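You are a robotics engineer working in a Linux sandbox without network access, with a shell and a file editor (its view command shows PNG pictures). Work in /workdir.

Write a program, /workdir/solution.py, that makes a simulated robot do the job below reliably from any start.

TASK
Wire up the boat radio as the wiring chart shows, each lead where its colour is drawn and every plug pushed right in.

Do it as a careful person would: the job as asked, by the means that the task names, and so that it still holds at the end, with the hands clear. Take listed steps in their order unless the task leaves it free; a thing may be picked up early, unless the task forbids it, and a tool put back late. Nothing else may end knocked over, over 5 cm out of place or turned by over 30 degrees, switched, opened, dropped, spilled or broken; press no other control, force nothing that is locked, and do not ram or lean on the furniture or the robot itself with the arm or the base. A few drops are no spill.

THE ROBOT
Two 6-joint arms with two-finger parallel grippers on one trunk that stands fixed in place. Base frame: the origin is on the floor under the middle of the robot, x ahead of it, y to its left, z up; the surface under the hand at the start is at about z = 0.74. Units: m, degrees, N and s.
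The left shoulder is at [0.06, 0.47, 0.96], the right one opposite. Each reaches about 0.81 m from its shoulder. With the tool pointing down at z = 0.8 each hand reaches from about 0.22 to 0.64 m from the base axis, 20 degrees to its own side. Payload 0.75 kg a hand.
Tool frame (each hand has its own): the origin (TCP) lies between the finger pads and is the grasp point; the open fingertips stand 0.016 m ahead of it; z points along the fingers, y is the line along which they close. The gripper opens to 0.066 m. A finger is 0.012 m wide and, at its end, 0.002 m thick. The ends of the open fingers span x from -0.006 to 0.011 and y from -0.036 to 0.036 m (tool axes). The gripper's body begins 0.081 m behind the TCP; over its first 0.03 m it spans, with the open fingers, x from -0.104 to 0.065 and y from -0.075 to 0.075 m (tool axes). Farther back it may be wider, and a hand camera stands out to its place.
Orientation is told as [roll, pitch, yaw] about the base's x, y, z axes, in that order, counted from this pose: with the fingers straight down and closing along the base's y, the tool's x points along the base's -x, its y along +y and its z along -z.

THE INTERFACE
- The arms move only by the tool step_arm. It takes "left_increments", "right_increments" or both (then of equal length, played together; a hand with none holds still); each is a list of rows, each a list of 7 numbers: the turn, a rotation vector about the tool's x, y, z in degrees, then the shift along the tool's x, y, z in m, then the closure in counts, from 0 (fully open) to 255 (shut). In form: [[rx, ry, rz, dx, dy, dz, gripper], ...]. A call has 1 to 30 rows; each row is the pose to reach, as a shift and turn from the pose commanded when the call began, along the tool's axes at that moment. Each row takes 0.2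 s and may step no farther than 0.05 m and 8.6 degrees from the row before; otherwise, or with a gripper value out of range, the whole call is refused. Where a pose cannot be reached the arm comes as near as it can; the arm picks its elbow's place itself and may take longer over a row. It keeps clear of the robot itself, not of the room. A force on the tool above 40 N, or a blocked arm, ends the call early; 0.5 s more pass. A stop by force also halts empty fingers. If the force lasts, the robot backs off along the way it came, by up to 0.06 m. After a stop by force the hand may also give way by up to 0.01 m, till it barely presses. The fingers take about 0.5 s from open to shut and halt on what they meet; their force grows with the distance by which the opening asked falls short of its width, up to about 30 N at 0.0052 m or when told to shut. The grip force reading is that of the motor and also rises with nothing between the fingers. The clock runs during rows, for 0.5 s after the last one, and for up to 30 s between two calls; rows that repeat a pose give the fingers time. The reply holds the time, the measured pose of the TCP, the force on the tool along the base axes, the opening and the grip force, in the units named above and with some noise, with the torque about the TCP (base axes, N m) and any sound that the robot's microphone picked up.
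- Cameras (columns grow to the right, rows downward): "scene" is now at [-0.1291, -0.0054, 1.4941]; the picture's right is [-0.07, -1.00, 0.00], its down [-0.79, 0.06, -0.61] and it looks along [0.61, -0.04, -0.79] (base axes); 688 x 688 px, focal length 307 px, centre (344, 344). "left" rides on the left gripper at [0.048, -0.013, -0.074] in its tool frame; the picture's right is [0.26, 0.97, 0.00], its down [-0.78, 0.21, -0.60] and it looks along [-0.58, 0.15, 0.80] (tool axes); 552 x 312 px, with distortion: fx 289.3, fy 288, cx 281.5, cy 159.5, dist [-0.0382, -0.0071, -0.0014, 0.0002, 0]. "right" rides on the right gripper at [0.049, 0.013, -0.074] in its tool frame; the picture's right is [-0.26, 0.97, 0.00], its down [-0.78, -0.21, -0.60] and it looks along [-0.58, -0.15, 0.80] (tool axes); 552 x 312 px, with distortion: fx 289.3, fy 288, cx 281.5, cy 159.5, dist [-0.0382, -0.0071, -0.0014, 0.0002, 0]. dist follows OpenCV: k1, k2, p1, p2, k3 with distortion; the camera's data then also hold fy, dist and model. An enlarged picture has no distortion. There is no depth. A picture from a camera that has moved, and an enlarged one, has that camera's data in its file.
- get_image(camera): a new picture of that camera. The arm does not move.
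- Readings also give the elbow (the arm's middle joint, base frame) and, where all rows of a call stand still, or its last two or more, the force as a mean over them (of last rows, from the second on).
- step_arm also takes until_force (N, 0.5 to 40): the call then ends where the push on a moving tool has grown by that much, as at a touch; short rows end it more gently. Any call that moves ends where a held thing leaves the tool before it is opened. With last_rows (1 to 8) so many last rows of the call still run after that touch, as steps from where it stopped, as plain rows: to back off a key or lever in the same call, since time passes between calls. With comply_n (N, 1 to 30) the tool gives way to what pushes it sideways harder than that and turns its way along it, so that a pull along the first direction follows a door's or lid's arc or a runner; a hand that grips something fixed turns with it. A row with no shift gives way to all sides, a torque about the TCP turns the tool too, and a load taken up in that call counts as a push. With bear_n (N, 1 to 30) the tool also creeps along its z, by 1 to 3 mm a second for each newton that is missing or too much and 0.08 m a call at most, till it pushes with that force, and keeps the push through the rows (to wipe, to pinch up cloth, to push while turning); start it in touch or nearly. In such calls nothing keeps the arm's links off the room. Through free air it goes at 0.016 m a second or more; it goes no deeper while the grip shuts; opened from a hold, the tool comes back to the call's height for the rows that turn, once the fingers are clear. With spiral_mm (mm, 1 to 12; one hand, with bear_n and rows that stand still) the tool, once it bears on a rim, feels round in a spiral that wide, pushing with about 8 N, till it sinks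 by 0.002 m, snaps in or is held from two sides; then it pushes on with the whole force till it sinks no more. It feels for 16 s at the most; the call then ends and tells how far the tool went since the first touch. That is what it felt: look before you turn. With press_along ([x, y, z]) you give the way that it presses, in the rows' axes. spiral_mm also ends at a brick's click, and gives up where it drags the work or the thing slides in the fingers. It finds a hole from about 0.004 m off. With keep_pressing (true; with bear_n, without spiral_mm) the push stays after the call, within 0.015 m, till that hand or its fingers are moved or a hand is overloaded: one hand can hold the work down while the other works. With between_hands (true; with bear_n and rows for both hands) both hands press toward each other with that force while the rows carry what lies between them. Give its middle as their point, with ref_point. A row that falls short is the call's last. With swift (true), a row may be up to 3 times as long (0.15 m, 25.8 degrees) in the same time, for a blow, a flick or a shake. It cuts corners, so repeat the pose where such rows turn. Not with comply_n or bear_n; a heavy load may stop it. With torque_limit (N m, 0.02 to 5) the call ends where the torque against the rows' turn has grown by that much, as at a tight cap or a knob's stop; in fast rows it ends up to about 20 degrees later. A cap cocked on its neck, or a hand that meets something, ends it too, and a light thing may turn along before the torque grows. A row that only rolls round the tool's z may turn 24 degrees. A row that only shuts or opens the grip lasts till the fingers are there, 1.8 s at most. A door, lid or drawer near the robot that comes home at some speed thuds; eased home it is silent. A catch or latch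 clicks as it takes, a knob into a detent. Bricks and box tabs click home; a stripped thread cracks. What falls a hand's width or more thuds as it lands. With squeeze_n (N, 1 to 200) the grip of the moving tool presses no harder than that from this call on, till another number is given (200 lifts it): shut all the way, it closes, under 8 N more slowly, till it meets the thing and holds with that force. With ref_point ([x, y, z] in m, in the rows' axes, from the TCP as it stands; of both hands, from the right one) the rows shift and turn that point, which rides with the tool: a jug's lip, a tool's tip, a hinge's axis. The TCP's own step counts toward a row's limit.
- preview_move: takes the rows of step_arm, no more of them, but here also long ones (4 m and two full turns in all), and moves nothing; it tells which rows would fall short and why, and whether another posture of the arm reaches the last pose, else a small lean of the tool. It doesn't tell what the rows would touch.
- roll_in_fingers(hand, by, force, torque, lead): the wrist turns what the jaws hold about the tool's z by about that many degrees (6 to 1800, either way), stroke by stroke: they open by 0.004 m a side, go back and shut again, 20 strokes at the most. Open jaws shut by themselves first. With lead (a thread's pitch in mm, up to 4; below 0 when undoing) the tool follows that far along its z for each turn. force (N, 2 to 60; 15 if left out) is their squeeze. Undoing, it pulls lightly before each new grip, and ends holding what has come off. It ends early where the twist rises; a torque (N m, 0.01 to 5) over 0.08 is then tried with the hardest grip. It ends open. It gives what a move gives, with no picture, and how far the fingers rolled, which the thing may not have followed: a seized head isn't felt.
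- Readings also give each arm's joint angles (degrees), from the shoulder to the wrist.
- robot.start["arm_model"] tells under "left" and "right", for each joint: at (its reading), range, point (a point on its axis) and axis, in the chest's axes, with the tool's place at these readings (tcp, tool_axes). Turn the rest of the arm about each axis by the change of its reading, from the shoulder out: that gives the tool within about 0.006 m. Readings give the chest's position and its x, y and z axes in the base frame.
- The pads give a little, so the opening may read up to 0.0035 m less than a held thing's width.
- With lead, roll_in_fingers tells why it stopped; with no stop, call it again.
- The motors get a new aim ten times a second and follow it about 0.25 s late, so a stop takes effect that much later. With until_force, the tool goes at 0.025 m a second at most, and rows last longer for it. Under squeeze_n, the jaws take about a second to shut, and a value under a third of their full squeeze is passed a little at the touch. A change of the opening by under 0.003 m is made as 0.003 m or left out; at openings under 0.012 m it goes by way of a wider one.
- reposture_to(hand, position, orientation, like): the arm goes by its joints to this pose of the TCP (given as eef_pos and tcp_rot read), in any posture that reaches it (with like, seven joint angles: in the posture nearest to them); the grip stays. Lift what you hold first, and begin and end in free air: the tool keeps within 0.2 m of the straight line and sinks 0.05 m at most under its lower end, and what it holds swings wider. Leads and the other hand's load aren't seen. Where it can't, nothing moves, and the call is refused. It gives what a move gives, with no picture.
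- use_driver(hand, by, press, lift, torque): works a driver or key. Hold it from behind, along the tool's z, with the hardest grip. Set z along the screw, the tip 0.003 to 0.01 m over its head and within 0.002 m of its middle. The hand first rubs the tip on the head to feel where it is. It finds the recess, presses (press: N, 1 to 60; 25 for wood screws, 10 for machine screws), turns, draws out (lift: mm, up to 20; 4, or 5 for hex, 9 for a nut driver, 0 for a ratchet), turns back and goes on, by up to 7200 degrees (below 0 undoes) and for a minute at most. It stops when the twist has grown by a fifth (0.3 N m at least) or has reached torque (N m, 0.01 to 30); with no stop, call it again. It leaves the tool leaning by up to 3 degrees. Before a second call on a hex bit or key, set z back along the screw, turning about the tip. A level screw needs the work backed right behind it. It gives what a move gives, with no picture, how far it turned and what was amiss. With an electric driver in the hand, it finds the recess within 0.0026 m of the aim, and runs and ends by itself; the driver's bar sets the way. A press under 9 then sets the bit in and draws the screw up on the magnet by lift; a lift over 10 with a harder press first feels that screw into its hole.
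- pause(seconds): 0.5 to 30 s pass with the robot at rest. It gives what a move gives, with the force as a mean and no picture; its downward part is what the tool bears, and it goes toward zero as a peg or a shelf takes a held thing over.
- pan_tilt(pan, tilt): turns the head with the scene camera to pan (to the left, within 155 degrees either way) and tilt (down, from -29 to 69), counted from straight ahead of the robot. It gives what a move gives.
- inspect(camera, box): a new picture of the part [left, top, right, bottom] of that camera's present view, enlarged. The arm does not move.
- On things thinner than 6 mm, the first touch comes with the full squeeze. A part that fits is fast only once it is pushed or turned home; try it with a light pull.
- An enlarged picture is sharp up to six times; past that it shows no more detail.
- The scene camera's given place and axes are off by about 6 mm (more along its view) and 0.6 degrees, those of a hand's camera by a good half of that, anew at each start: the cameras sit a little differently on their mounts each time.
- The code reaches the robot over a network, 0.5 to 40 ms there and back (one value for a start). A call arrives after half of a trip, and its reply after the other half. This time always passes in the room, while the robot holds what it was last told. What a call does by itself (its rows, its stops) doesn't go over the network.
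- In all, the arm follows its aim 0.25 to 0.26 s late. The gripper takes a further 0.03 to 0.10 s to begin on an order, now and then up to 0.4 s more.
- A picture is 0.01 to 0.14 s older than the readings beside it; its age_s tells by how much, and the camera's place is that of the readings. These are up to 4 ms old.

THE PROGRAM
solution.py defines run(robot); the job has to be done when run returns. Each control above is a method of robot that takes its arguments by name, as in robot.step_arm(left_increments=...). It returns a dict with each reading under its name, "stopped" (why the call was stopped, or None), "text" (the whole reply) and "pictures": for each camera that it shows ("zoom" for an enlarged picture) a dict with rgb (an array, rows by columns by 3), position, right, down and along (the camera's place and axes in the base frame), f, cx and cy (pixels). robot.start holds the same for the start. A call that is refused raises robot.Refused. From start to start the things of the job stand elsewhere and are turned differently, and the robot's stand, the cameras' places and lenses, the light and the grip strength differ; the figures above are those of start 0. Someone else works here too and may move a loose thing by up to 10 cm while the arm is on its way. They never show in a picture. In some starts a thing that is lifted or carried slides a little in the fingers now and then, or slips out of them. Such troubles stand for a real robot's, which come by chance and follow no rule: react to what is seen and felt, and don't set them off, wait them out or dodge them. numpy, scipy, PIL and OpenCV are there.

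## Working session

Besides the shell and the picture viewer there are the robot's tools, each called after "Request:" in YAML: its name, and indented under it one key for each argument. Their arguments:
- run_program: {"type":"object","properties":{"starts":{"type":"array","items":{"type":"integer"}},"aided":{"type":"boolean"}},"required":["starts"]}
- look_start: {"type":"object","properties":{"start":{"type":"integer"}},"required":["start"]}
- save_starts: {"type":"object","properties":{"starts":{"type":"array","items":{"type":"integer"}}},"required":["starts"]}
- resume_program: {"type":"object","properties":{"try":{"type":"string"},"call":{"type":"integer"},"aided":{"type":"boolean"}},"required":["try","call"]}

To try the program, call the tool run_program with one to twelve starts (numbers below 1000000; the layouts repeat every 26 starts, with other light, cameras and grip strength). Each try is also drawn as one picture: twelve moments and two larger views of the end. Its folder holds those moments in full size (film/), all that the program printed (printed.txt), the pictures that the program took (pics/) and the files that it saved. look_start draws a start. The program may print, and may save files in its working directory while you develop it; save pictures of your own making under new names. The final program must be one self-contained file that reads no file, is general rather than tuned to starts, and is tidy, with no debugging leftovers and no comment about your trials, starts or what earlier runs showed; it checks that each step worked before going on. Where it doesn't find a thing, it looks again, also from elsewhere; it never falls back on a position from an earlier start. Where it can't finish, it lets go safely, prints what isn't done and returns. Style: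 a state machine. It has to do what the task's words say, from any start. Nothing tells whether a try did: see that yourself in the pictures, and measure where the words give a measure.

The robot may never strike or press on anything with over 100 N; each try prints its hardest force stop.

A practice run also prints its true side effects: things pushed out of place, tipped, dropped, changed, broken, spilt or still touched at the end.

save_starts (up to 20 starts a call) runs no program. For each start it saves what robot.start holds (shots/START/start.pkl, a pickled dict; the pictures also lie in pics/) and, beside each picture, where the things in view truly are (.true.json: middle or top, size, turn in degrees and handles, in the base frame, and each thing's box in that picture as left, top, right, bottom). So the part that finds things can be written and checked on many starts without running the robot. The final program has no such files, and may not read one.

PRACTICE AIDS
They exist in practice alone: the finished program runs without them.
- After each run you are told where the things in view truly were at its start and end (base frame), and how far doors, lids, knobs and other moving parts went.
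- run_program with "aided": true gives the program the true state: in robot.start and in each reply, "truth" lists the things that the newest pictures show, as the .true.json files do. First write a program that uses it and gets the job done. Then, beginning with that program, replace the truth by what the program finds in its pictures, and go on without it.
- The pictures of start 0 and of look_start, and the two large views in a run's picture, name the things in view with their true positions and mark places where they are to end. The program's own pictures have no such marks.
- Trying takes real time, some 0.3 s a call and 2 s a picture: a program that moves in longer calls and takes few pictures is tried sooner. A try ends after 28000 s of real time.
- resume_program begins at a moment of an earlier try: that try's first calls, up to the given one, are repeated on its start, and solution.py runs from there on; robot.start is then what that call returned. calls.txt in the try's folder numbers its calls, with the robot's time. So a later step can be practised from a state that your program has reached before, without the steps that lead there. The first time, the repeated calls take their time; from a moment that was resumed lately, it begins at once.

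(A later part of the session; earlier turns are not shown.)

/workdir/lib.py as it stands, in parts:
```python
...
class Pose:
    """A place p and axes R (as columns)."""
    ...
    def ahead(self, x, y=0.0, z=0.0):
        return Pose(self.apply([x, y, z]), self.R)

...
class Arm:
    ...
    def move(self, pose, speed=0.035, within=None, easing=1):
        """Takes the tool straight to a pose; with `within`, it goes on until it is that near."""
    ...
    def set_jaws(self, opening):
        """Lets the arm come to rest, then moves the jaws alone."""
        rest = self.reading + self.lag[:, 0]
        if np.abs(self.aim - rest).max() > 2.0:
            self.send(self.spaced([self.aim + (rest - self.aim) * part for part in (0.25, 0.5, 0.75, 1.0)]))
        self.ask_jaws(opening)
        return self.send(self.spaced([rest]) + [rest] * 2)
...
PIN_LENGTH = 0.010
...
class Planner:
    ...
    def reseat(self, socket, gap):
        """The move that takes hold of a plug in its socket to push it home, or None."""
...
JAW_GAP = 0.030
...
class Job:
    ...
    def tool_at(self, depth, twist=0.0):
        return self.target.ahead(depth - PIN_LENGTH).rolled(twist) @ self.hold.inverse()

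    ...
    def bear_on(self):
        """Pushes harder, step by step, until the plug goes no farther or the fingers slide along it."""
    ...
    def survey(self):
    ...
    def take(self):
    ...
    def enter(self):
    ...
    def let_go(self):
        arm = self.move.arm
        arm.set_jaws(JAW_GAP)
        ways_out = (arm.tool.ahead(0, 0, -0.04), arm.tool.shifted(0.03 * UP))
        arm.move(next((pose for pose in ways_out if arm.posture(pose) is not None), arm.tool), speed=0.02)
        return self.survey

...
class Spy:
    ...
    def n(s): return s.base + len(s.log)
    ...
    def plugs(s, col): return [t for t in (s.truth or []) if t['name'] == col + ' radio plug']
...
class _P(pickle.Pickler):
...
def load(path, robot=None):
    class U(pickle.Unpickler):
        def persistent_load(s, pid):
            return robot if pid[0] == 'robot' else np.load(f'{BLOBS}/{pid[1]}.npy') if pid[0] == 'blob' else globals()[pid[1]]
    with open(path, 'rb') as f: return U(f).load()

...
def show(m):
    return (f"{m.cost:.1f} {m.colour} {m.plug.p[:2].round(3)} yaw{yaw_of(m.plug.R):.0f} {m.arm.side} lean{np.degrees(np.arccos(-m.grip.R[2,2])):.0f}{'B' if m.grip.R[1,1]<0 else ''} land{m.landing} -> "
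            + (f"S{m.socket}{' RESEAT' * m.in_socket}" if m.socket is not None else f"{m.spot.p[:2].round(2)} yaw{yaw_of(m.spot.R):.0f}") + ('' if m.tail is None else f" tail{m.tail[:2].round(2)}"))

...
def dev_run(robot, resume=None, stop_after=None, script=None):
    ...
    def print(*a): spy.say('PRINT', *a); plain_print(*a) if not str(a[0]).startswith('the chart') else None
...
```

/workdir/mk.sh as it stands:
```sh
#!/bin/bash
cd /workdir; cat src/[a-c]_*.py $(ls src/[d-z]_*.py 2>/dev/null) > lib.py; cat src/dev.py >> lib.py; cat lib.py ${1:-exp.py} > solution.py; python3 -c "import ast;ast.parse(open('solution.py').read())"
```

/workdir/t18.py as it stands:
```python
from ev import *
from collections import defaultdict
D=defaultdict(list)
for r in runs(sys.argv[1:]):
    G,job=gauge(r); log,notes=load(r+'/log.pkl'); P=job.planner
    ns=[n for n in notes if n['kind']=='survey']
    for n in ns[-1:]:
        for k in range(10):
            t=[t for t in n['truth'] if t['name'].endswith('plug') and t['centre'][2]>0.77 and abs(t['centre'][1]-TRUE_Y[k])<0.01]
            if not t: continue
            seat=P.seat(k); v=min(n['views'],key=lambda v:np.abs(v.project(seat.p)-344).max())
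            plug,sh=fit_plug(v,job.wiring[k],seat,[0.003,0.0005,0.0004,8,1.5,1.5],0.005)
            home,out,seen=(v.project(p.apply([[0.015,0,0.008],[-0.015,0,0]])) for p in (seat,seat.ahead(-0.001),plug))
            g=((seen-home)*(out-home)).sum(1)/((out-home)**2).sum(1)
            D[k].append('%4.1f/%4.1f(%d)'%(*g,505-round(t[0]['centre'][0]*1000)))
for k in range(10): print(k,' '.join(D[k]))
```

```bash
cd /workdir && cat src/g_plan.py; cat br2.sh br.sh
```

```text
# ---------------------------------------------------------------- what to do next

PLUGGING_LEANS = (30, 25, 35, 20)           # of the fingers from the vertical, toward the pin
DEVICE_TOP = TABLE_Z + 0.128
HOIST_Z = TABLE_Z + CORD_LENGTH + 0.09
STAND_OFF, APPROACH_RISE = 0.09, 0.028
HAND_POINTS = np.array([[x, side * y, z] for side in (-1, 1) for x, y, z in (
    (-0.104, 0.028, -0.09), (-0.104, 0.0, -0.09), (-0.104, 0.028, -0.14), (-0.104, 0.0, -0.14), (-0.05, 0.028, -0.095),
    (-0.022, 0.075, -0.065), (0.022, 0.075, -0.065), (-0.022, 0.075, -0.1), (0.065, 0.025, -0.07),
    (-0.016, 0.042, -0.04), (0.022, 0.042, -0.04), (-0.002, 0.018, 0.016), (0.011, 0.018, 0.016))])


def grip_on_plug(lean, backward=False):
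    """The tool's pose in the plug's frame, the fingers' lowest corner a little above the plug's underside."""
    axes = hand_axes(180 if backward else 0, lean)
    corner = axes @ [0.011, 0, 0.016]
    return Pose([-corner[0] - 0.005 * (-1 if backward else 1), 0, -0.0065 - corner[2]], axes)


def hover_over(tool):
    """From here the hand's camera sees the plug that the tool will take, beyond the fingertips."""
    return tool.ahead(0.0, 0, -0.036)


def trailing(other, place):
    """How a plug comes to lie at a place when its cord runs to the plug `other`."""
    away = place - other.apply([-0.15, 0, 0])
    return Pose(place, heading(0.72 * np.degrees(np.arctan2(away[1], away[0]))))


def apart(a, b):
    return float(np.hypot(*(a - b)[:2]))


def outside(polygon, point):
    """How far a point is outside a level polygon; below zero it is inside."""
    return -cv2.pointPolygonTest(polygon, (float(point[0]), float(point[1])), True)


def cheapest(options):
    """Of tuples that begin with their cost, the cheapest."""
    return min(options, key=lambda option: option[0])


@dataclass
class Move:
    """One plug to be taken by one arm with one grip, and put into a socket or else down on a spot.

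    With a `tail`, the whole lead is lifted clear on the way and its other plug is let down at that place.
    With `by_cord`, `plug` is a place on the cord, by which the lead is drawn into the open.
    """
    cost: float
    colour: str
    plug: Pose
    arm: Arm
    grip: Pose
    landing: float = 0.0
    socket: int = None
    spot: Pose = None
    tail: np.ndarray = None
    in_socket: bool = False
    by_cord: bool = False


class Planner:
    """Chooses the next move. A lead is drawn out from the others before it is plugged in, and is finished
    before the next is begun, so that no two cords hook."""

    def __init__(self, arms, panel, wiring):
        self.arms, self.panel, self.wiring = arms, panel, wiring
        self.failures, self.relays = [], Counter()
        self.ends = panel.frame.local(panel.sockets[[0, -1]])[:, 1]
        self.entries = {(arm, k, lean): self.way_in(arm, k, grip_on_plug(lean))[0] + abs(lean - 30) / 25
                        for arm in arms.values() for k in range(SOCKETS) for lean in PLUGGING_LEANS}
        self.bights = {colour: np.float32(cord_between(*map(self.seat, self.sockets_of(colour)))[:, :2]) for colour in COLOURS}
        self.grid = panel.frame.apply([[x, y, PLUG_Z - SOCKET_Z] for x in np.arange(-0.23, -0.08, 0.02)
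                                       for y in np.arange(self.ends[1] - 0.08, self.ends[0] + 0.15, 0.025)])

    def seat(self, socket):
        """The pose of a plug that is right in."""
        return Pose(self.panel.sockets[socket], self.panel.frame.R).ahead(-PLUG_HALF[0])

    def sockets_of(self, colour):
        return [k for k in range(SOCKETS) if self.wiring[k] == colour]

    # ------------------------------------------------ what the arms can do

    def is_clear(self, tool):
        """Whether the hand keeps off the table, the devices, the aerial on the last one and the wall."""
        x, y, z = (self.panel.frame.local(tool.apply(HAND_POINTS)) + SOCKET_Z * UP).T
        first, last = self.ends
        front = np.where(z > SOCKET_Z + 0.02, -0.014, -0.003)
        in_row = (x > front) & (z < DEVICE_TOP) & (y < first + 0.06) & (y > last - 0.045)
        at_aerial = (x > 0.024) & (np.abs(y - last) < 0.025)
        return not (in_row | at_aerial | (y > first + 0.25) | (z < TABLE_Z)).any()

    def strain(self, arm, *tools):
        """How awkward the worst of these tool poses is; infinite if one is out of reach or not clear."""
        worst = 0.0
        for tool in tools:
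            if np.isinf(worst) or not self.is_clear(tool) or arm.stretch(tool) > 0.975:
                return np.inf
            worst = max(worst, arm.awkwardness(arm.posture(tool)) + max(0.0, arm.stretch(tool) - 0.95) * 30)
        return worst

    def strain_to_take(self, arm, tool):
        return self.strain(arm, tool, hover_over(tool))

    def way_in(self, arm, socket, grip):
        """The least strain for putting a plug held so into a socket, and the plug's roll for it."""
        best = np.inf, 0
        if self.panel.sockets[socket][1] * arm.sign > -0.05:
            for roll in sorted(range(-30, 31, 6), key=abs):
                plug = self.seat(socket).rolled(roll)
                if abs(roll) / 25 < best[0]:
                    strain = self.strain(arm, plug.ahead(0.001) @ grip, plug.ahead(-STAND_OFF).shifted(APPROACH_RISE * UP) @ grip)
                    best = cheapest([best, (strain + abs(roll) / 25, roll)])
        return best

    def way_down(self, arm, spot, grip):
        """The least strain for laying a plug held so on a spot, and the plug's pose for it."""
        poses = [(abs(yaw) / 70, Pose(spot.p, heading(yaw) @ spot.R)) for yaw in (0, -30, 30, -60, 60)]
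        return cheapest((cost + self.strain_to_take(arm, pose @ grip), pose) for cost, pose in poses)

    def way_up(self, arm, place):
        """The least strain for letting a lead hang over a place, and the tool's pose for it."""
        outward = np.degrees(np.arctan2(*(place - arm.points[1])[1::-1]))
        best = np.inf, None
        for extra, share, lean in ((0.0, 0.0, 60), (0.1, 0.0, 45), (0.2, 0.3, 68), (0.4, 0.6, 78)):
            if extra < best[0]:
                yaw = share * outward
                tool = Pose([*place[:2], HOIST_Z] + heading(yaw) @ [0.045, 0, 0], hand_axes(yaw, lean))
                best = cheapest([best, (extra + self.strain(arm, tool), tool)])
        return best

    def hoist_near(self, arm, place):
        """A tool pose that lifts a lead from as near over a place as the arm can."""
        nearest = sorted(self.grid, key=lambda other: apart(other, place))
        for strain, tool in (self.way_up(arm, other) for other in nearest):
            if strain < 1.5:
                return tool
        raise Trouble(f"the {arm.side} arm cannot lift a lead high enough")

    def onward(self, spot, sockets, limit):
        """The least strain for taking a plug from a spot into one of these sockets; infinite if over limit."""
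        best = np.inf
        for arm, lean in itertools.product(self.arms.values(), PLUGGING_LEANS):
            entry = min(self.entries[arm, k, lean] for k in sockets)
            if entry < min(best, limit):
                best = min(best, entry + self.strain_to_take(arm, spot @ grip_on_plug(lean)))
        return best

    # ------------------------------------------------ the table

    def places(self, table, colour, keep_off=None):
        """Places on the table, each with a cost for being near another lead or near the table's edge.

        `keep_off` adds, for some colours, a cost for being where that lead will hang when it is plugged in.
        """
        room = table.lookup(table.room(colour), self.grid)
        costs = 5 * np.clip((0.06 - room) / 0.05, 0, 1) + 25 * np.maximum(0, -0.19 - self.panel.frame.local(self.grid)[:, 0])
        for other, cost in (keep_off or {}).items():
            costs += cost * np.clip([(0.05 - outside(self.bights[other], place)) / 0.025 for place in self.grid], 0, 1)
        return list(zip(costs, self.grid))

    def other_end(self, table, colour, plug):
        ends = [self.seat(k) for k in self.sockets_of(colour) if k in table.gaps]
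        return (ends + [other for name, other in table.loose if name == colour and other is not plug] + [plug])[0]

    def access(self, table, colour, plug):
        """The cost of getting the fingers round a plug, and where along it they best come down."""
        taken = {along: table.obstruction(plug, along) for along in (0.0, -0.008, 0.008, -0.016, 0.016, -0.024, 0.024)
                 if self.panel.frame.local(plug.apply([along, 0, 0]))[0] < -0.02}
        landing = min(taken, key=lambda along: taken[along] + abs(along) * 4, default=0.0)
        cost = 8 * taken.get(0.0, 0.0) + 12 * taken.get(landing, 0.0) + 12 * table.cover(colour, plug)
        return cost + 4 * table.is_pinned(colour, plug), landing

    def barring(self, colour, later):
        """The cost of a lead's cord hanging across sockets that later leads need; a taut one hangs high."""
        first, last = self.sockets_of(colour)
        taut = max(0.0, apart(*self.panel.sockets[[first, last]]) - 0.2)
        return 12 * taut * sum(self.wiring[k] in later for k in range(first + 1, last))

    def in_the_way(self, table, colour):
        """The leads, not yet begun, with a plug that would end up under or behind this one's cord."""
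        return {other for other, plug in table.loose if other != colour and other not in table.begun
                and min(outside(self.bights[colour], plug.apply([x, 0, 0])) for x in (0.01, -0.03)) < 0.015}

    def order(self, table):
        """The unfinished leads, the best to do next first: those on top, and those that few others are in the way of."""
        leads = {self.wiring[k] for k in range(SOCKETS) if k not in table.gaps}
        on_top = {colour: table.lying_on(colour) for colour in leads}
        in_the_way = {colour: self.in_the_way(table, colour) for colour in leads}

        def outlook(first, waiting):
            later = waiting - {first}
            return (2.0 * len((on_top[first] | in_the_way[first]) & later) + len(on_top[first] & later)
                    + self.barring(first, later) + min((outlook(colour, later) for colour in later), default=0.0))

        def cost(colour):
            access = min([self.access(table, colour, plug)[0] for name, plug in table.loose if name == colour] + [8.0])
            failures = sum(move.colour == colour for move in self.failures)
            return access + outlook(colour, leads) - 30 * (colour in table.begun) + failures ** 2 / 2

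        return sorted(sorted(leads), key=cost)

    # ------------------------------------------------ moves

    def choose(self, table):
        """The best next move, or None if there is none."""
        for colour in self.order(table):
            if move := self.best_move(table, colour):
                return move if colour in table.begun or move.by_cord else self.make_way(table, move) or move
        return None

    def make_way(self, table, move):
        """A move that first lays aside a lead that lies on this one or in its way, the topmost first; or None."""
        def movable(colours):
            return sorted(colour for colour in colours - table.begun if self.relays[colour] < 2)

        blockers = table.lying_on(move.colour) | (self.in_the_way(table, move.colour) if move.socket is not None else set())
        for blocker in movable(blockers):
            pile = [blocker]
            while above := movable(table.lying_on(pile[-1]) - set(pile)):
                pile.append(above[0])
            if aside := self.best_move(table, pile[-1], make_way_for=move.colour):
                return aside
        return None

    def best_move(self, table, colour, make_way_for=None):
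        """The cheapest move that gets on with a lead, or that lays it aside for another; None if there is none."""
        keep_off = {other: 4.0 if other == make_way_for else 1.0 for other in set(COLOURS) - {colour}}
        ways = [] if make_way_for else [(self.to_socket, 0.0)]
        ways.append((partial(self.to_spot, keep_off=keep_off), 3.0 + 1.5 * self.relays[colour]))
        best, limit = None, 20.0 if make_way_for else 60.0
        for (way, extra), plug in itertools.product(ways, [plug for name, plug in table.loose if name == colour]):
            access, landing = self.access(table, colour, plug)
            if move := way(table, colour, plug, limit - access - extra):
                best = replace(move, cost=move.cost + access + extra, landing=landing)
                limit = best.cost
        return self.by_cord(table, colour, limit, keep_off) or best

    def grasp(self, colour, plug, arm, grip, extra):
        """The move that takes a plug so; it costs the more, the more often much the same move has failed."""
        setbacks = sum(1.0 + 2.0 * (np.allclose(old.grip.R, grip.R) and old.arm is arm) for old in self.failures
                       if old.colour == colour and apart(old.plug.p, plug.p) < 0.02)
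        return Move(self.strain_to_take(arm, plug @ grip) + setbacks + extra, colour, plug, arm, grip)

    def tail_for(self, places, arm, held, side, sockets=()):
        """The cost and the place for letting a lead's hanging plug down to one side of where the held one goes."""
        options = [(cost + 12 * abs(apart(place, held.p) - 0.29), place) for cost, place in places
                   if 0.2 < apart(place, held.p) < 0.35 and (place - held.p)[1] * side > 0.12]
        best = np.inf, None
        for cost, place in sorted(options, key=lambda option: option[0]):
            if cost < best[0] and (cost := cost + self.way_up(arm, place)[0]) < best[0]:
                cost += min(self.onward(trailing(held, place), sockets, best[0] - cost), 6.0) if sockets else 0.0
                best = cheapest([best, (cost, place)])
        return best

    def to_socket(self, table, colour, plug, limit):
        """The cheapest move under limit that takes a plug straight into a socket, or None."""
        free = [k for k in self.sockets_of(colour) if k not in table.gaps]
        best = None
        for arm, socket in itertools.product(self.arms.values(), free):
            moves = [self.grasp(colour, plug, arm, grip_on_plug(lean), self.entries[arm, socket, lean])
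                     for lean in PLUGGING_LEANS if self.entries[arm, socket, lean] < limit]
            move = min(moves, key=lambda move: move.cost, default=None)
            if move and move.cost < limit and len(free) == 2:
                other = sum(free) - socket
                cost, move.tail = self.tail_for(self.places(table, colour), arm, self.seat(socket), np.sign(socket - other), [other])
                move.cost += cost
            if move and move.cost < limit:
                best, limit = replace(move, socket=socket), move.cost
        return best

    def spots(self, table, colour, plug, places, lifted=False):
        """Poses for a plug to wait at, turned as its cord will turn it; with costs, the cheapest first."""
        other = self.other_end(table, colour, plug)
        sockets = [self.seat(k).p for k in self.sockets_of(colour) if k not in table.gaps]
        found = []
        for cost, place in places:
            cost += 3 * min((apart(place, socket) for socket in sockets), default=0.0)
            if lifted:
                found += [(cost, Pose(place, heading(yaw))) for yaw in (-55, 55)]
            elif apart(place, other.p) < CORD_LENGTH - 0.03:
                cramped = np.clip((0.14 - apart(place, other.apply([-0.15, 0, 0]))) / 0.08, 0, 1)
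                found.append((cost + 3 * cramped + apart(place, plug.p), trailing(other, place)))
        return sorted(found, key=lambda option: option[0])

    def to_spot(self, table, colour, plug, limit, keep_off):
        """The cheapest move under limit that lays a plug where an arm can take it into a socket, or None."""
        free = [k for k in self.sockets_of(colour) if k not in table.gaps]
        grips = [(grip_on_plug(lean), abs(lean - 20) / 40) for lean in (40, 30, 20, 15, 10, 5, 0)]
        if len(free) < 2:
            grips += [(grip_on_plug(lean, True), 0.8) for lean in (25, 10, 0)]
        takes = [self.grasp(colour, plug, arm, *grip) for arm in self.arms.values() for grip in grips if limit > 0]
        takes = sorted((take for take in takes if take.cost < limit), key=lambda take: take.cost)
        best, places = None, self.places(table, colour, keep_off if len(free) == 2 else None)
        for cost, spot in self.spots(table, colour, plug, places, len(free) == 2) if takes else []:
            if cost + takes[0].cost > limit:
                break
            cost += 3 * (apart(spot.p, plug.p) < 0.05)
            cost += self.onward(spot, free, limit - cost - takes[0].cost)
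            for take in (take for take in takes if cost + take.cost < limit):
                strain, laid = self.way_down(take.arm, spot, take.grip)
                move = replace(take, cost=cost + take.cost + strain, spot=laid)
                if move.cost < limit and len(free) == 2:
                    tail_cost, move.tail = self.tail_for(places, take.arm, spot, -np.sign(yaw_of(spot.R)))
                    move.cost += 0.8 * tail_cost
                if move.cost < limit:
                    best, limit = move, move.cost
        return best

    def by_cord(self, table, colour, limit, keep_off):
        """The cheapest move under limit that draws a lead by its cord when its plugs cannot be seen or taken, or None."""
        extra, best = 11.0 + 2.0 * self.relays[colour], None
        if extra > limit or self.relays[colour] > 7:
            return None
        seats = [self.seat(k).p for k in self.sockets_of(colour) if k in table.gaps]
        plugs = [plug.p for name, plug in table.loose if name == colour]
        holds = [hold for hold in table.along_cord(colour) if all(apart(hold.p, seat) > 0.12 for seat in seats)]
        places = self.places(table, colour, None if seats else keep_off)
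        for hold, backward, arm, lean in itertools.product(holds, (False, True), self.arms.values(), (10, 30)):
            slack = min([apart(hold.p, plug) for plug in plugs] or [CORD_LENGTH - apart(hold.p, seat) for seat in seats] or [0.0])
            take = self.grasp(colour, hold, arm, grip_on_plug(lean, backward), extra + 12 * slack)
            if take.cost < limit:
                options = [(cost + 20 * abs(apart(place, hold.p) - 0.12) + 20 * abs(self.panel.frame.local(place)[0] + 0.16), place)
                           for cost, place in places if all(apart(place, seat) < apart(hold.p, seat) + 0.03 for seat in seats)]
                for cost, place in sorted(options, key=lambda option: option[0])[:8]:
                    if take.cost + cost < limit:
                        strain, laid = self.way_down(arm, Pose(place, hold.R), take.grip)
                        if take.cost + cost + strain < limit:
                            best = replace(take, cost=take.cost + cost + strain, spot=laid, by_cord=True)
                            limit = best.cost
        return best

    def reseat(self, socket, gap):
        """The move that takes hold of a plug in its socket to push it home, or None."""
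        plug = self.seat(socket).ahead(-max(gap, 0.0))
        moves = [self.grasp(self.wiring[socket], plug, arm, grip_on_plug(lean), abs(lean - 30) / 25 - arm.sign * plug.p[1])
                 for arm in self.arms.values() for lean in range(10, 50, 5)]
        best = min(moves, key=lambda move: move.cost)
        return replace(best, socket=socket, in_socket=True) if np.isfinite(best.cost) else None
#!/bin/bash
# terse trace: one token per move
cd /workdir; for r in runs/$1*; do echo "== $r"; awk '/ take /{c=($4=="CORD"); col=substr($(5+c),1,1); cost=$(4+c); t="aside"; if (match($0,/-> S[0-9]/)) t=substr($0,RSTART+3,2); if (/RESEAT/) t=t "R"; if (c) t="CORD"; printf " %s:%s%s", $1, col, t; if (cost>=7) printf "(%s)", cost; e=0} /shove 0 N/{e++; if (e>1) printf "+"} /look_closer/{printf " LOOK"} /PRINT/&&!/chart shows/{printf " !!%s", substr($0,index($0,"PRINT")+6,60)} /STOP/{printf " STOP(%s)", substr($0,index($0,"):")+3,48)} /SOUND|SLOW|Error/{printf " %s", $0} /  gaps/{g=substr($0,13)} /  true/{t=substr($0,19); gsub(/\([^)]*\)/,"",t); if (t ~ /[a-z][1-9]/ && t!=lt) printf " [T:%s]", t; lt=t} END{print "\n" g}' $r/trace.txt | sed 's/  */ /g'; done
#!/bin/bash
# brief trace of runs
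cd /workdir; for r in runs/$1*; do echo "== $r"; awk '/ take /{printf "\n%s %s ", $1, substr($0, index($0,"take")+5)} /shove/&&!/shove 0 N/{s=$0; sub(/.*at \[ */,"",s); split(s,a," "); printf "%s,", a[1]} /PRINT/&&!/chart shows/{printf " !!%s", substr($0,index($0,"PRINT")+6,70)} /STOP/{printf " STOP(%s)", substr($0,index($0,"):")+3,48)} /SOUND|SLOW|Error/{printf " %s", $0} /  gaps/{g=substr($0,13)} /  true/{t=substr($0,19); if (t ~ /[a-z][1-9]|\(/ && t!=lt) printf " T:%s", t; lt=t} END{print "\n" g "\n" t}' $r/trace.txt | sed 's/  */ /g; s/land0.0 //'; done
```

```bash
cd /workdir && ./br2.sh 028 && awk '$1>=388 && $1<=440' runs/028_start16/trace.txt | cut -c1-200; python3 t18.py 028 | tail -50
```

```text
== runs/028_start10
 44:baside 67:gaside 90 136.4 SLOW choose 9.9 90:gaside(8.2) 112:rS3 153:rS2 187:yS1 232:yS0 270:gS4 !!take: the green plug sits badly in the fingers 284:gS4 326:gS7 365:waside 389:wS5 432:wS8 469:bS6 514:bS9 !!done: all ten plugs are right in
 gaps 0:-0.2 1:1.1 2:0.4 3:0.6 4:0.3 5:-0.4 6:0.2 7:-0.4 8:-0.4 9:-0.6 loose cpu 1.1
== runs/028_start14
 44:wCORD(13.3) 61:waside(7.5) 84:bS6 127:bS9 166:raside 191:raside 214:gaside 236:yS0 282:yS1 324:gaside 346:gS7 388:gS4 427:rS2 469:rS3 508:wS5 553:wS8 !!done: all ten plugs are right in
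 gaps 0:-0.1 1:1.0 2:-0.1 3:-0.0 4:0.7 5:-0.5 6:-0.3 7:0.1 8:-0.8 9:-0.5 loose cpu 1.0
== runs/028_start15
 44:waside 67:bS6 112:bS9 153:gaside 176 272.3 SLOW choose 8.3 176:gaside(7.2) 201:yaside 223:gS4 266:gS7 305:wS5 349:wS8 387:yS1 430:yS0 473:rS3 519:rS2 !!done: all ten plugs are right in
 gaps 0:-0.2 1:1.3 2:0.0 3:0.0 4:0.0 5:-0.4 6:-0.2 7:0.2 8:-0.7 9:-0.6 loose cpu 1.1
== runs/028_start16
 44:bS6 88:bS9+ 132:gaside 157:gaside 182:rS3 227:rS2 268:yS1 309:yS0 350:gS7 390:gS4 [T: y0 y0 r0 r0 g1 b0 g0 b0] 428:waside 450:wS5 [T: y0 y0 r0 r0 g1 w0 b0 g0 b0] 494:wS8 [T: y0 y0 r0 r0 g1 w0 b0 g0 w0 b0] !!done: all ten plugs are right in
 gaps 0:1.3 1:1.1 2:-0.2 3:0.1 4:1.1 5:-0.6 6:-0.3 7:-0.2 8:-1.0 9:-0.5 loose cpu 1.0
== runs/028_start17
 44:rS3 85:rS2 !!take: the red plug is not in the fingers (they are 0.0000 m 101:rS2 139:gaside 161:gaside(7.3) 185:yS1 230:yS0 270:waside 293:bS6 337:bS9 375:gaside(7.9) 400:gS4 !!take: the green plug sits badly in the fingers 417:gS4 463:gS7 497:wS5 541:wS8 578:yS0R !!done: all ten plugs are right in
 gaps 0:0.8 1:1.4 2:0.1 3:0.2 4:0.4 5:-0.2 6:-0.2 7:0.5 8:-0.5 9:-0.2 loose cpu 1.2
== runs/028_start18
 44:gaside 67:raside 92:baside 114:baside 139:waside 161:wS5 201:wS8 238:bS6 282:bS9 320:gaside 343:gS4 384:gS7 422:yCORD(12.8) 438:yaside(7.5) 461:raside 484:rS3 522:rS2 560:yS1 607:yS0 !!done: all ten plugs are right in
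 gaps 0:1.5 1:1.3 2:0.3 3:0.1 4:0.1 5:-0.4 6:-0.2 7:0.2 8:-0.0 9:-0.2 loose cpu 1.0
 390  625.5   gaps 0:1.2 1:1.0 2:-0.2 3:0.1 6:-0.3 7:-0.2 9:-0.4 loose gww cpu 1.0
 390  625.5   true y0(180,0) y0 r0(180,0) r0 b0 g0 b0
 390  625.5 choose 
 390  625.5 take 0.0 green [ 0.301 -0.049] yaw91 right lean30 land0.0 -> S4
 393  632.7   fit share 0.90 moved [ 2.   1.6 -0.4] [-0.5  1.  -0.9] w 30.0 vs truth [-7.2  2.7 -0.4] -158.6 -1.0
 398  638.0   fit share 0.82 moved [-0.4 -0.1  0.3] [-0.2  1.8  0. ] w 14.8 vs truth [-6.8  1.6  0.4] -8.4 -1.7
 398  638.0   fit share 0.88 moved [-1.  -0.   0.6] [ 0.2  2.1 -0.2] w 14.8 vs truth [-6.9  1.   0.7] -8.6 -2.0
 398  638.0   fit share 0.82 moved [-0.8 -0.   0.5] [-0.3  2.5 -0.2] w 14.8 vs truth [-6.9  1.3  0.7] -8.6 -2.4
 398  638.0 draw_out 
 398  638.0 line_up 
 401  644.2   fit share 0.82 moved [-0.4  0.1  0.4] [0.3 0.7 0.3] w 14.8 vs truth [-5.7  0.6  0.8] -70.4 -3.0
 401  644.2   fit share 0.85 moved [-0.4  0.1  0.4] [0.5 0.6 0.4] w 14.8 vs truth [-5.7  0.6  0.7] -70.3 -2.9
 401  644.2   fit share 0.84 moved [-0.5  0.1  0.4] [0.5 0.7 0.4] w 14.8 vs truth [-5.8  0.6  0.8] -70.3 -3.0
 404  647.4   fit share 0.80 moved [ 0.1  0.1 -0. ] [0.3 0.2 0.2] w 14.8 vs truth [-4.8  0.4  0.3] -73.4 -3.4
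 404  647.4   fit share 0.75 moved [ 0.2  0.  -0.1] [0.5 0.2 0.3] w 14.8 vs truth [-4.7  0.4  0.2] -73.3 -3.4
 404  647.4   fit share 0.85 moved [ 0.1 -0.  -0.1] [ 0.6 -0.4  0.3] w 14.8 vs truth [-4.8  0.3  0.1] -73.3 -2.8
 404  647.4   locate 2 shift [-0.6  0.1 -0.2]
 404  647.4 enter 
 410  656.4   shove 0 N at [ 1.2 -0.6 -1.1] F [ -8. -10.   2.] w 14.8
 411  658.3   shove 10 N at [ 5.5 -0.5 -1.5] F [-4.  9. -1.] w 14.8
 411  658.3 push_home 
 412  660.9   shove 16 N at [ 7.2 -0.7 -1.9] F [-8. 10. -2.] w 14.8
 413  663.4   shove 20 N at [10.9 -1.1 -1.6] F [-10.  11.  -2.] w 14.8
 414  665.9   shove 20 N at [11.2 -1.1 -1.4] F [-12.  11.  -1.] w 14.8
 419  673.7   shove 16 N at [ 9.5 -0.4 -0.2] F [-9.  9.  0.] w 14.8
 420  676.3   shove 20 N at [ 9.8 -0.7 -0.2] F [-15.   8.   0.] w 14.8
 420  676.3 let_go 
 423  680.4 survey 
 428  685.8   gaps 0:1.3 1:0.8 2:-0.1 3:0.1 4:1.3 6:-0.2 7:-0.2 9:-0.5 loose ww cpu 1.0
 428  685.8   true y0(180,0) y0 r0(180,0) r0 g1(67,3) b0 g0 b0
 428  685.8 choose 
 428  685.8 take 4.0 white [ 0.39  -0.421] yaw25 right lean5 land0.0 -> [ 0.43 -0.5 ] yaw-55 tail[ 0.33 -0.23]
 431  690.9   fit share 0.99 moved [-0.7 -0.3  0.1] [0.7 0.  1.3] w 30.0 vs truth [-2.9 -0.2  0.1] 0.4 0.0
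 435  695.0   fit share 0.98 moved [-0.2  0.1 -0.9] [0.1 0.9 0.1] w 14.8 vs truth [-2.7  0.6 -0.7] 0.7 -1.2
 435  695.0 draw_out 
 435  695.0 hoist 
 440  710.0 lay_down 
0 -0.4/-0.2(0) -0.3/-0.1(0) -0.2/-0.2(0)  1.3/ 0.9(0)  0.8/ 0.7(0)  1.5/ 1.1(0)
1  1.0/ 1.1(0)  1.0/ 0.7(0)  1.3/ 0.8(0)  1.1/ 0.7(0)  1.4/ 1.0(0)  1.3/ 1.2(0)
2  0.4/ 0.0(0) -0.1/-0.3(0)  0.0/-0.2(0) -0.2/-0.3(0)  0.1/-0.3(0)  0.3/-0.4(0)
3  0.6/-0.2(0) -0.0/-0.2(0)  0.0/-0.5(0)  0.1/-0.4(0)  0.2/-0.1(0)  0.1/-0.6(0)
4  0.3/-0.8(0)  0.7/-0.1(0)  0.0/-0.5(0)  1.1/ 0.6(1)  0.4/ 0.0(0)  0.1/-0.7(0)
5 -0.4/-0.5(0) -0.5/-0.5(0) -0.4/-0.4(0) -0.6/-0.6(0) -0.4/-0.2(0) -0.4/-0.4(0)
6  0.2/-0.5(0) -0.3/-0.7(0) -0.2/-0.6(0) -0.3/-0.5(0) -0.2/-0.6(0) -0.2/-0.8(0)
7 -0.4/-1.1(0)  0.1/-0.7(0)  0.2/-0.5(0) -0.2/-0.6(0)  0.5/-0.2(0)  0.2/-0.3(0)
8 -1.3/-0.4(0) -1.6/-0.8(0) -1.7/-0.7(0) -1.8/-1.0(0) -1.0/-0.5(0) -0.3/-0.0(0)
9 -1.2/-0.6(0) -1.5/-0.5(0) -1.4/-0.6(0) -1.4/-0.5(0) -1.2/-0.2(0) -0.7/-0.2(0)
```

```bash
cd /workdir && cat t18.py; ls runs/028_start16 | head -30; ls runs/028_start16/pics | tail -30; cat > t26.py <<'E'
import sys; sys.path.insert(0,'.')
from lib import *
log, notes = load('runs/028_start16/log.pkl')
s=[n for n in notes if n['kind']=='survey'][-1]
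for t in s['truth']:
    if 'plug' in t['name']: print(t)
for name,k,r in log[408:424]:
    print(name, r.get('time_s'), r.get('right_eef_pos'), r.get('right_tcp_rot'), r.get('right_contact_force'), r.get('right_joint angles'))
E
python3 t26.py
```

```text
from ev import *
from collections import defaultdict
D=defaultdict(list)
for r in runs(sys.argv[1:]):
    G,job=gauge(r); log,notes=load(r+'/log.pkl'); P=job.planner
    ns=[n for n in notes if n['kind']=='survey']
    for n in ns[-1:]:
        for k in range(10):
            t=[t for t in n['truth'] if t['name'].endswith('plug') and t['centre'][2]>0.77 and abs(t['centre'][1]-TRUE_Y[k])<0.01]
            if not t: continue
            seat=P.seat(k); v=min(n['views'],key=lambda v:np.abs(v.project(seat.p)-344).max())
            plug,sh=fit_plug(v,job.wiring[k],seat,[0.003,0.0005,0.0004,8,1.5,1.5],0.005)
            home,out,seen=(v.project(p.apply([[0.015,0,0.008],[-0.015,0,0]])) for p in (seat,seat.ahead(-0.001),plug))
            g=((seen-home)*(out-home)).sum(1)/((out-home)**2).sum(1)
            D[k].append('%4.1f/%4.1f(%d)'%(*g,505-round(t[0]['centre'][0]*1000)))
for k in range(10): print(k,' '.join(D[k]))
calls.txt
ck_101.pkl
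ck_127.pkl
ck_132.pkl
ck_152.pkl
ck_157.pkl
ck_177.pkl
ck_182.pkl
ck_195.pkl
ck_200.pkl
ck_222.pkl
ck_227.pkl
ck_237.pkl
ck_243.pkl
ck_263.pkl
ck_268.pkl
ck_280.pkl
ck_285.pkl
ck_304.pkl
ck_309.pkl
ck_317.pkl
ck_323.pkl
ck_345.pkl
ck_350.pkl
ck_362.pkl
ck_367.pkl
ck_385.pkl
ck_390.pkl
ck_398.pkl
ck_404.pkl
499_zoom.json
499_zoom.png
502_right.json
502_right.png
507_right.json
507_right.png
514_right.json
514_right.png
517_right.json
517_right.png
542_zoom.json
542_zoom.png
543_zoom.json
543_zoom.png
544_zoom.json
544_zoom.png
548_right.json
548_right.png
553_right.json
553_right.png
556_right.json
556_right.png
559_right.json
559_right.png
581_zoom.json
581_zoom.png
582_zoom.json
582_zoom.png
583_zoom.json
583_zoom.png
{'name': 'yellow radio plug', 'centre': [0.505, 0.19, 0.78], 'size': [0.016, 0.016, 0.05], 'yaw': -90.0, 'tilt': 90, 'foot_top_z': [0.772, 0.788]}
{'name': 'yellow radio plug', 'centre': [0.505, 0.295, 0.78], 'size': [0.016, 0.016, 0.05], 'yaw': 90.0, 'tilt': 90, 'foot_top_z': [0.772, 0.788]}
{'name': 'red radio plug', 'centre': [0.505, 0.028, 0.78], 'size': [0.016, 0.016, 0.05], 'yaw': -90.0, 'tilt': 90, 'foot_top_z': [0.772, 0.788]}
{'name': 'red radio plug', 'centre': [0.505, 0.12, 0.78], 'size': [0.016, 0.016, 0.05], 'yaw': 90.0, 'tilt': 90, 'foot_top_z': [0.772, 0.788]}
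{'name': 'green radio plug', 'centre': [0.505, -0.225, 0.78], 'size': [0.016, 0.016, 0.05], 'yaw': -90.0, 'tilt': 90, 'foot_top_z': [0.772, 0.788]}
{'name': 'green radio plug', 'centre': [0.504, -0.024, 0.779], 'size': [0.016, 0.016, 0.05], 'yaw': -23.0, 'tilt': 92, 'foot_top_z': [0.77, 0.788]}
{'name': 'white radio plug', 'centre': [0.505, -0.325, 0.78], 'size': [0.016, 0.016, 0.05], 'yaw': 90.0, 'tilt': 90, 'foot_top_z': [0.772, 0.788]}
{'name': 'white radio plug', 'centre': [0.505, -0.076, 0.78], 'size': [0.016, 0.016, 0.05], 'yaw': -90.0, 'tilt': 90, 'foot_top_z': [0.772, 0.788]}
{'name': 'blue radio plug', 'centre': [0.505, -0.128, 0.78], 'size': [0.016, 0.016, 0.05], 'yaw': -90.0, 'tilt': 90, 'foot_top_z': [0.772, 0.788]}
{'name': 'blue radio plug', 'centre': [0.505, -0.42, 0.78], 'size': [0.016, 0.016, 0.05], 'yaw': -90.0, 'tilt': 90, 'foot_top_z': [0.769, 0.791]}
step_arm 654.7 [0.4866, -0.027, 0.7935] [3.4, -29.6, -5.6] [-1.8, -3.8, -2.7] [53.4, 53.4, 0.0, 61.0, -30.4, 50.5, 74.6]
step_arm 656.4 [0.4911, -0.0285, 0.79] [3.4, -29.6, -5.5] [-7.6, -9.4, 2.2] [52.9, 54.1, 0.0, 60.5, -30.4, 50.2, 74.1]
step_arm 658.3 [0.4955, -0.0281, 0.7895] [3.0, -29.6, -5.4] [-4.0, 9.6, -1.9] [52.7, 54.9, 0.0, 58.8, -30.2, 51.1, 73.4]
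step_arm 660.9 [0.4971, -0.0282, 0.7892] [3.2, -29.6, -5.8] [-8.2, 10.1, -2.2] [52.5, 55.2, 0.0, 58.3, -30.1, 51.2, 73.4]
step_arm 663.4 [0.5008, -0.0285, 0.7894] [3.3, -29.8, -5.9] [-10.7, 11.7, -1.7] [52.2, 55.6, 0.0, 57.5, -30.0, 51.3, 73.0]
step_arm 665.9 [0.5011, -0.0288, 0.7895] [2.9, -30.0, -5.1] [-11.5, 10.9, -2.0] [52.2, 55.5, 0.0, 57.7, -30.2, 51.1, 72.5]
step_arm 667.2 [0.5004, -0.0283, 0.7898] [3.1, -30.2, -5.2] [2.9, 6.9, 2.3] [52.4, 55.4, 0.0, 58.1, -30.6, 50.8, 73.0]
step_arm 668.6 [0.5002, -0.0289, 0.7898] [2.8, -30.1, -5.0] [-1.8, -2.0, -0.3] [52.4, 55.3, 0.0, 58.1, -30.6, 51.0, 72.9]
step_arm 669.9 [0.4995, -0.028, 0.7898] [3.2, -29.9, -5.3] [-0.1, -0.4, -3.1] [52.4, 55.3, 0.0, 58.1, -30.2, 50.9, 72.8]
step_arm 671.0 [0.4995, -0.028, 0.7897] [3.1, -30.1, -5.2] [-1.1, -1.6, 1.8] [52.4, 55.3, 0.0, 58.2, -30.4, 50.8, 73.0]
step_arm 673.7 [0.5001, -0.0284, 0.7896] [2.7, -29.7, -4.8] [-8.7, 9.3, -0.2] [52.3, 55.5, 0.0, 57.5, -29.9, 51.4, 72.1]
step_arm 676.3 [0.5003, -0.0287, 0.7896] [3.1, -29.8, -5.2] [-18.8, 1.0, -0.7] [52.2, 55.4, 0.0, 57.9, -30.0, 51.0, 72.5]
step_arm 677.6 [0.4996, -0.0281, 0.7901] [3.3, -29.8, -5.3] [-1.7, -0.9, 1.2] [52.3, 55.2, 0.0, 58.1, -29.9, 50.8, 72.6]
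step_arm 678.9 [0.4998, -0.0288, 0.7907] [3.2, -29.8, -5.5] [-0.5, -0.1, -0.2] [52.3, 55.2, 0.0, 58.0, -30.0, 51.1, 72.8]
step_arm 680.4 [0.4768, -0.0274, 0.8192] [3.1, -29.5, -5.8] [4.8, 8.0, -3.9] [54.2, 49.7, 0.0, 62.9, -29.9, 52.8, 74.5]
step_arm 682.0 [0.427, -0.0287, 0.8209] [2.9, -29.6, -5.7] [6.7, 10.1, -3.3] [58.7, 44.0, 0.0, 73.9, -33.2, 50.7, 82.4]
```

```bash
cd /workdir && grep -E "shove|take " runs/028_start16/trace.txt | awk '/ take /{printf "\n%s %s %s %s | ", $1,$5,$NF,$(NF-1)} /shove/{s=$0; sub(/.*shove /,"",s); gsub(/ +/," ",s); sub(/ w .*/,"",s); printf "%s; ", s}' | grep shove -v | cut -c1-420
```

```text
44 blue -0.32] 0.43 | 0 N at [ 1.3 0.5 -1.6] F [-7. -6. 2.]; 10 N at [ 6.1 0.5 -2. ] F [-6. 5. -0.]; 16 N at [10.8 0.2 -1.9] F [-5. 8. -2.]; 22 N at [11.5 0.4 -2.1] F [-19. 3. 2.]; 26 N at [12.4 -0.1 -2.3] F [-21. 4. 1.]; 26 N at [13.3 -0.1 -2.7] F [-24. 3. 2.]; 16 N at [ 9.8 -0. -0.6] F [-11. 5. 0.]; 22 N at [10.1 -0. -1. ] F [-17. 5. -1.]; 
88 blue S9 -> | 0 N at [ 1. 1.1 -1.4] F [-8. -2. 3.]; 10 N at [2.2 0. 1.1] F [-17. 2. 6.]; 0 N at [1.9 0. 0.5] F [-7. -2. 3.]; 10 N at [ 5.5 -0. 0.3] F [-6. 2. -2.]; 16 N at [ 7.7 -0.3 0.2] F [-10. 3. -4.]; 22 N at [10.2 -0.2 -0.7] F [-17. 2. -4.]; 28 N at [12.8 0.1 -2.5] F [-21. 3. -6.]; 28 N at [14.4 -0.4 -3. ] F [-21. 3. -5.]; 16 N at [ 9.5 0.3 -0.5] F [-15. 3. 0.]; 22 N at [10.4 0.3 -0.6] F [-18. 3. -0.]; 28 N at
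132 green 0.27] tail[0.34 | 
157 green ] -0.2 | 
182 red 0.3] tail[0.4 | 0 N at [ 1. -0.2 -1.3] F [-6. 7. 1.]; 10 N at [ 5.3 0.5 -1.5] F [-13. 6. -0.]; 16 N at [ 9.4 0.8 -1.4] F [-16. 4. -1.]; 20 N at [10.7 1. -1.3] F [-27. 9. 3.]; 20 N at [10.9 1. -1.2] F [-27. 10. 3.]; 16 N at [ 9.4 0.9 -0.2] F [-22. 9. 0.]; 20 N at [ 9.6 1.2 -0.4] F [-27. 10. 0.]; 
227 red S2 -> | 0 N at [ 1.3 -0.3 0.2] F [-7. 6. 3.]; 10 N at [6. 0.4 0.2] F [-16. 6. 4.]; 16 N at [10. 0.4 0.1] F [-17. 4. 0.]; 22 N at [11.1 1. -0.6] F [-28. 7. 3.]; 26 N at [12.5 1.2 -1.2] F [-29. 5. 1.]; 26 N at [14.2 1.2 -1.4] F [-31. 7. 1.]; 16 N at [ 9.6 0.6 -0.4] F [-22. 6. 1.]; 22 N at [10.2 0.9 -0.7] F [-30. 8. 3.]; 
268 yellow 0.42] tail[0.34 | 0 N at [ 1.5 -0.2 -0.3] F [-6. 4. 2.]; 10 N at [ 6.6 0.5 -0.1] F [-12. 3. 0.]; 16 N at [10.8 0.5 -0.5] F [-15. 2. -1.]; 22 N at [12.1 0.7 -0.9] F [-27. 5. 3.]; 28 N at [15.4 1.3 -1.8] F [-25. 1. -3.]; 16 N at [ 9.5 0.6 -0.4] F [-20. 4. 1.]; 22 N at [ 9.8 1. -0.4] F [-26. 4. 1.]; 
309 yellow S0 -> | 0 N at [ 0.7 -0.8 -1.3] F [-8. 3. 3.]; 10 N at [ 5.5 -0.3 -0.7] F [-15. 3. 4.]; 16 N at [ 9. -0.2 -0.5] F [-17. 2. 0.]; 22 N at [11.3 0.4 0. ] F [-27. 4. 3.]; 28 N at [14.5 0.6 -0.3] F [-29. 3. -0.]; 16 N at [10. 0.5 -0.1] F [-21. 4. 2.]; 22 N at [10.6 0.9 -0.1] F [-24. 3. -0.]; 28 N at [12.3 1.2 -0.7] F [-29. 3. -1.]; 28 N at [14.2 1. -1.1] F [-31. 4. -0.]; 
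350 green ] -0. | 0 N at [ 2.5 -0.6 -1.3] F [-7. -4. 4.]; 10 N at [ 6.3 -1.3 -0.2] F [-8. 3. -0.]; 16 N at [11.3 -1.3 -0.1] F [-8. 5. -2.]; 22 N at [12.1 -1.3 -1.1] F [-24. 0. 3.]; 28 N at [14.4 -1.2 -1.4] F [-25. 3. 1.]; 16 N at [10. -0.6 -0.7] F [-14. 3. -1.]; 22 N at [10.3 -0.6 -0.6] F [-22. 2. 1.]; 
390 green S4 -> | 0 N at [ 1.2 -0.6 -1.1] F [ -8. -10. 2.]; 10 N at [ 5.5 -0.5 -1.5] F [-4. 9. -1.]; 16 N at [ 7.2 -0.7 -1.9] F [-8. 10. -2.]; 20 N at [10.9 -1.1 -1.6] F [-10. 11. -2.]; 20 N at [11.2 -1.1 -1.4] F [-12. 11. -1.]; 16 N at [ 9.5 -0.4 -0.2] F [-9. 9. 0.]; 20 N at [ 9.8 -0.7 -0.2] F [-15. 8. 0.]; 
428 white -0.23] 0.33 | 
450 white -0.33] 0.35 | 0 N at [ 0.1 -0.3 0.4] F [-8. -9. 1.]; 10 N at [ 5.3 -0.5 0. ] F [-5. 6. 2.]; 16 N at [10. -0.6 0.1] F [-6. 9. -1.]; 22 N at [10.4 -0.7 -0.2] F [-17. 5. 2.]; 16 N at [ 9.8 -0.5 -0.6] F [-9. 8. 0.]; 22 N at [10.1 -0.8 -0.9] F [-16. 7. -0.]; 
494 white S8 -> | 0 N at [1.7 0.3 0.2] F [-10. -3. 5.]; 10 N at [5.4 0.4 0.6] F [-8. 2. 1.]; 16 N at [9.3 0.1 0.5] F [-10. 2. -1.]; 22 N at [10.4 0. 0.2] F [-23. 1. 4.]; 28 N at [13. 0.1 -0.6] F [-25. 1. 2.]; 16 N at [ 9.7 -0.3 -0.4] F [-14. 1. 0.]; 22 N at [10.4 -0.3 -0.7] F [-22. 0. 1.]; 28 N at [12. -0.4 -1.1] F [-25. 1. 0.]; 28 N at [14. -0.3 -1.4] F [-22. 2. -1.]; 
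```

```bash
cd /workdir && cat > exp.py <<'E'
def script(job, spy):
    def tell(what):
        spy.get_image(camera='right')
        print(what, [(t['centre'], t['yaw'], t['tilt']) for t in spy.plugs('green') if t['centre'][1] > -0.1])
    job.enter(); tell('entered')
    arm = job.move.arm
    job.bear_on(); tell('pushed')
    arm.set_jaws(JAW_GAP - 0.006); tell('opened')
    arm.move(job.tool_at(PIN_LENGTH - 0.001), speed=0.003, within=0.0015)
    arm.set_jaws(0); tell('regripped')
    job.target = Pose((arm.tool @ job.hold).p, job.target.R).ahead(0.001)
    job.bear_on(); tell('pushed 2')
    job.pushes[4] += 1
    job.let_go(); tell('let go')
    job.survey(); print(job.table.gaps)
    job.move = job.planner.reseat(4, job.table.gaps[4]); print(show(job.move))
    job.take(); tell('taken')
    job.bear_on(); tell('pushed 3')
    job.let_go(); tell('let go')
    job.survey(); print(job.table.gaps)
def run(robot): dev_run(robot, resume=('runs/028_start16', 404), script=script)
E
./mk.sh
```

```text
(no output)
```

Request:
resume_program:
  try: "runs/028_start16"
  call: 404
  aided: true

```text
start 16: the program ran to its end; ended at 709 s after 49 calls; force stops 0; side effects: none; picture: runs/029_start16/film.png
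truly, at the start (base frame, m): yellow radio lead middle [0.321, -0.013, 0.743]; yellow radio plug middle [0.441, -0.021, 0.748], turned -118.0 degrees; yellow radio plug middle [0.397, -0.106, 0.748], turned -117.0 degrees; red radio lead middle [0.3, 0.134, 0.743]; red radio plug middle [0.418, 0.155, 0.748], turned -103.0 degrees; red radio plug middle [0.396, 0.062, 0.748], turned -103.0 degrees; green radio lead middle [0.378, 0.388, 0.743]; green radio plug middle [0.495, 0.358, 0.748], turned -128.0 degrees; green radio plug middle [0.435, 0.283, 0.748], turned -128.0 degrees; white radio lead middle [0.273, -0.428, 0.743]; white radio plug middle [0.343, -0.331, 0.748], turned -60.0 degrees; white radio plug middle [0.392, -0.414, 0.748], turned -60.0 degrees; blue radio lead middle [0.291, -0.223, 0.743]; blue radio plug middle [0.4, -0.174, 0.748], turned -89.0 degrees; blue radio plug middle [0.401, -0.27, 0.748], turned -89.0 degrees; wiring chart middle [0.77, -0.038, 0.948], turned -96.0 degrees
truly, at the end (base frame, m): yellow radio lead middle [0.398, 0.245, 0.771]; yellow radio plug middle [0.505, 0.19, 0.78], turned -90.0 degrees; yellow radio plug middle [0.505, 0.295, 0.78], turned 90.0 degrees; red radio lead middle [0.397, 0.075, 0.771]; red radio plug middle [0.505, 0.028, 0.78], turned -90.0 degrees; red radio plug middle [0.505, 0.12, 0.78], turned 90.0 degrees; green radio lead middle [0.409, -0.119, 0.769]; green radio plug middle [0.505, -0.225, 0.78], turned -90.0 degrees; green radio plug middle [0.505, -0.024, 0.78], turned -91.0 degrees; white radio lead middle [0.271, -0.429, 0.743]; white radio plug middle [0.343, -0.331, 0.748], turned -60.0 degrees; white radio plug middle [0.392, -0.421, 0.748], turned -64.0 degrees; blue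 radio lead middle [0.429, -0.274, 0.763]; blue radio plug middle [0.505, -0.128, 0.78], turned -90.0 degrees; blue radio plug middle [0.505, -0.42, 0.78], turned -90.0 degrees
entered [([0.499, -0.024, 0.779], -23.0, 93)]
pushed [([0.504, -0.024, 0.779], -31.0, 92)]
opened [([0.504, -0.024, 0.779], -28.0, 92)]
regripped [([0.504, -0.024, 0.779], -25.0, 92)]
pushed 2 [([0.505, -0.024, 0.779], -33.0, 92)]
let go [([0.505, -0.024, 0.779], -35.0, 91)]
{0: np.float64(0.001182047398243197), 1: np.float64(0.00110667001604958), 2: np.float64(-0.00013208891177162507), 3: np.float64(8.227912402959621e-05), 4: np.float64(0.0006861397946696729), 6: np.float64(-0.0002832553793792461), 7: np.float64(-0.00025128729687228554), 9: np.float64(-0.0004242809309348841)}
-0.0 green [ 0.499 -0.023] yaw0 right lean30 land0.0 -> S4 RESEAT
taken [([0.505, -0.024, 0.78], -23.0, 91)]
pushed 3 [([0.505, -0.024, 0.78], -90.0, 90)]
let go [([0.505, -0.024, 0.78], -91.0, 90)]
{0: np.float64(0.0012264999745727858), 1: np.float64(0.0010569699238392712), 2: np.float64(-0.00016310012079737284), 3: np.float64(6.257008057702053e-05), 4: np.float64(-5.8070084909107114e-05), 6: np.float64(-0.0002812690401785565), 7: np.float64(-0.0002669732128499321), 9: np.float64(-0.00042389031661361305)}
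```

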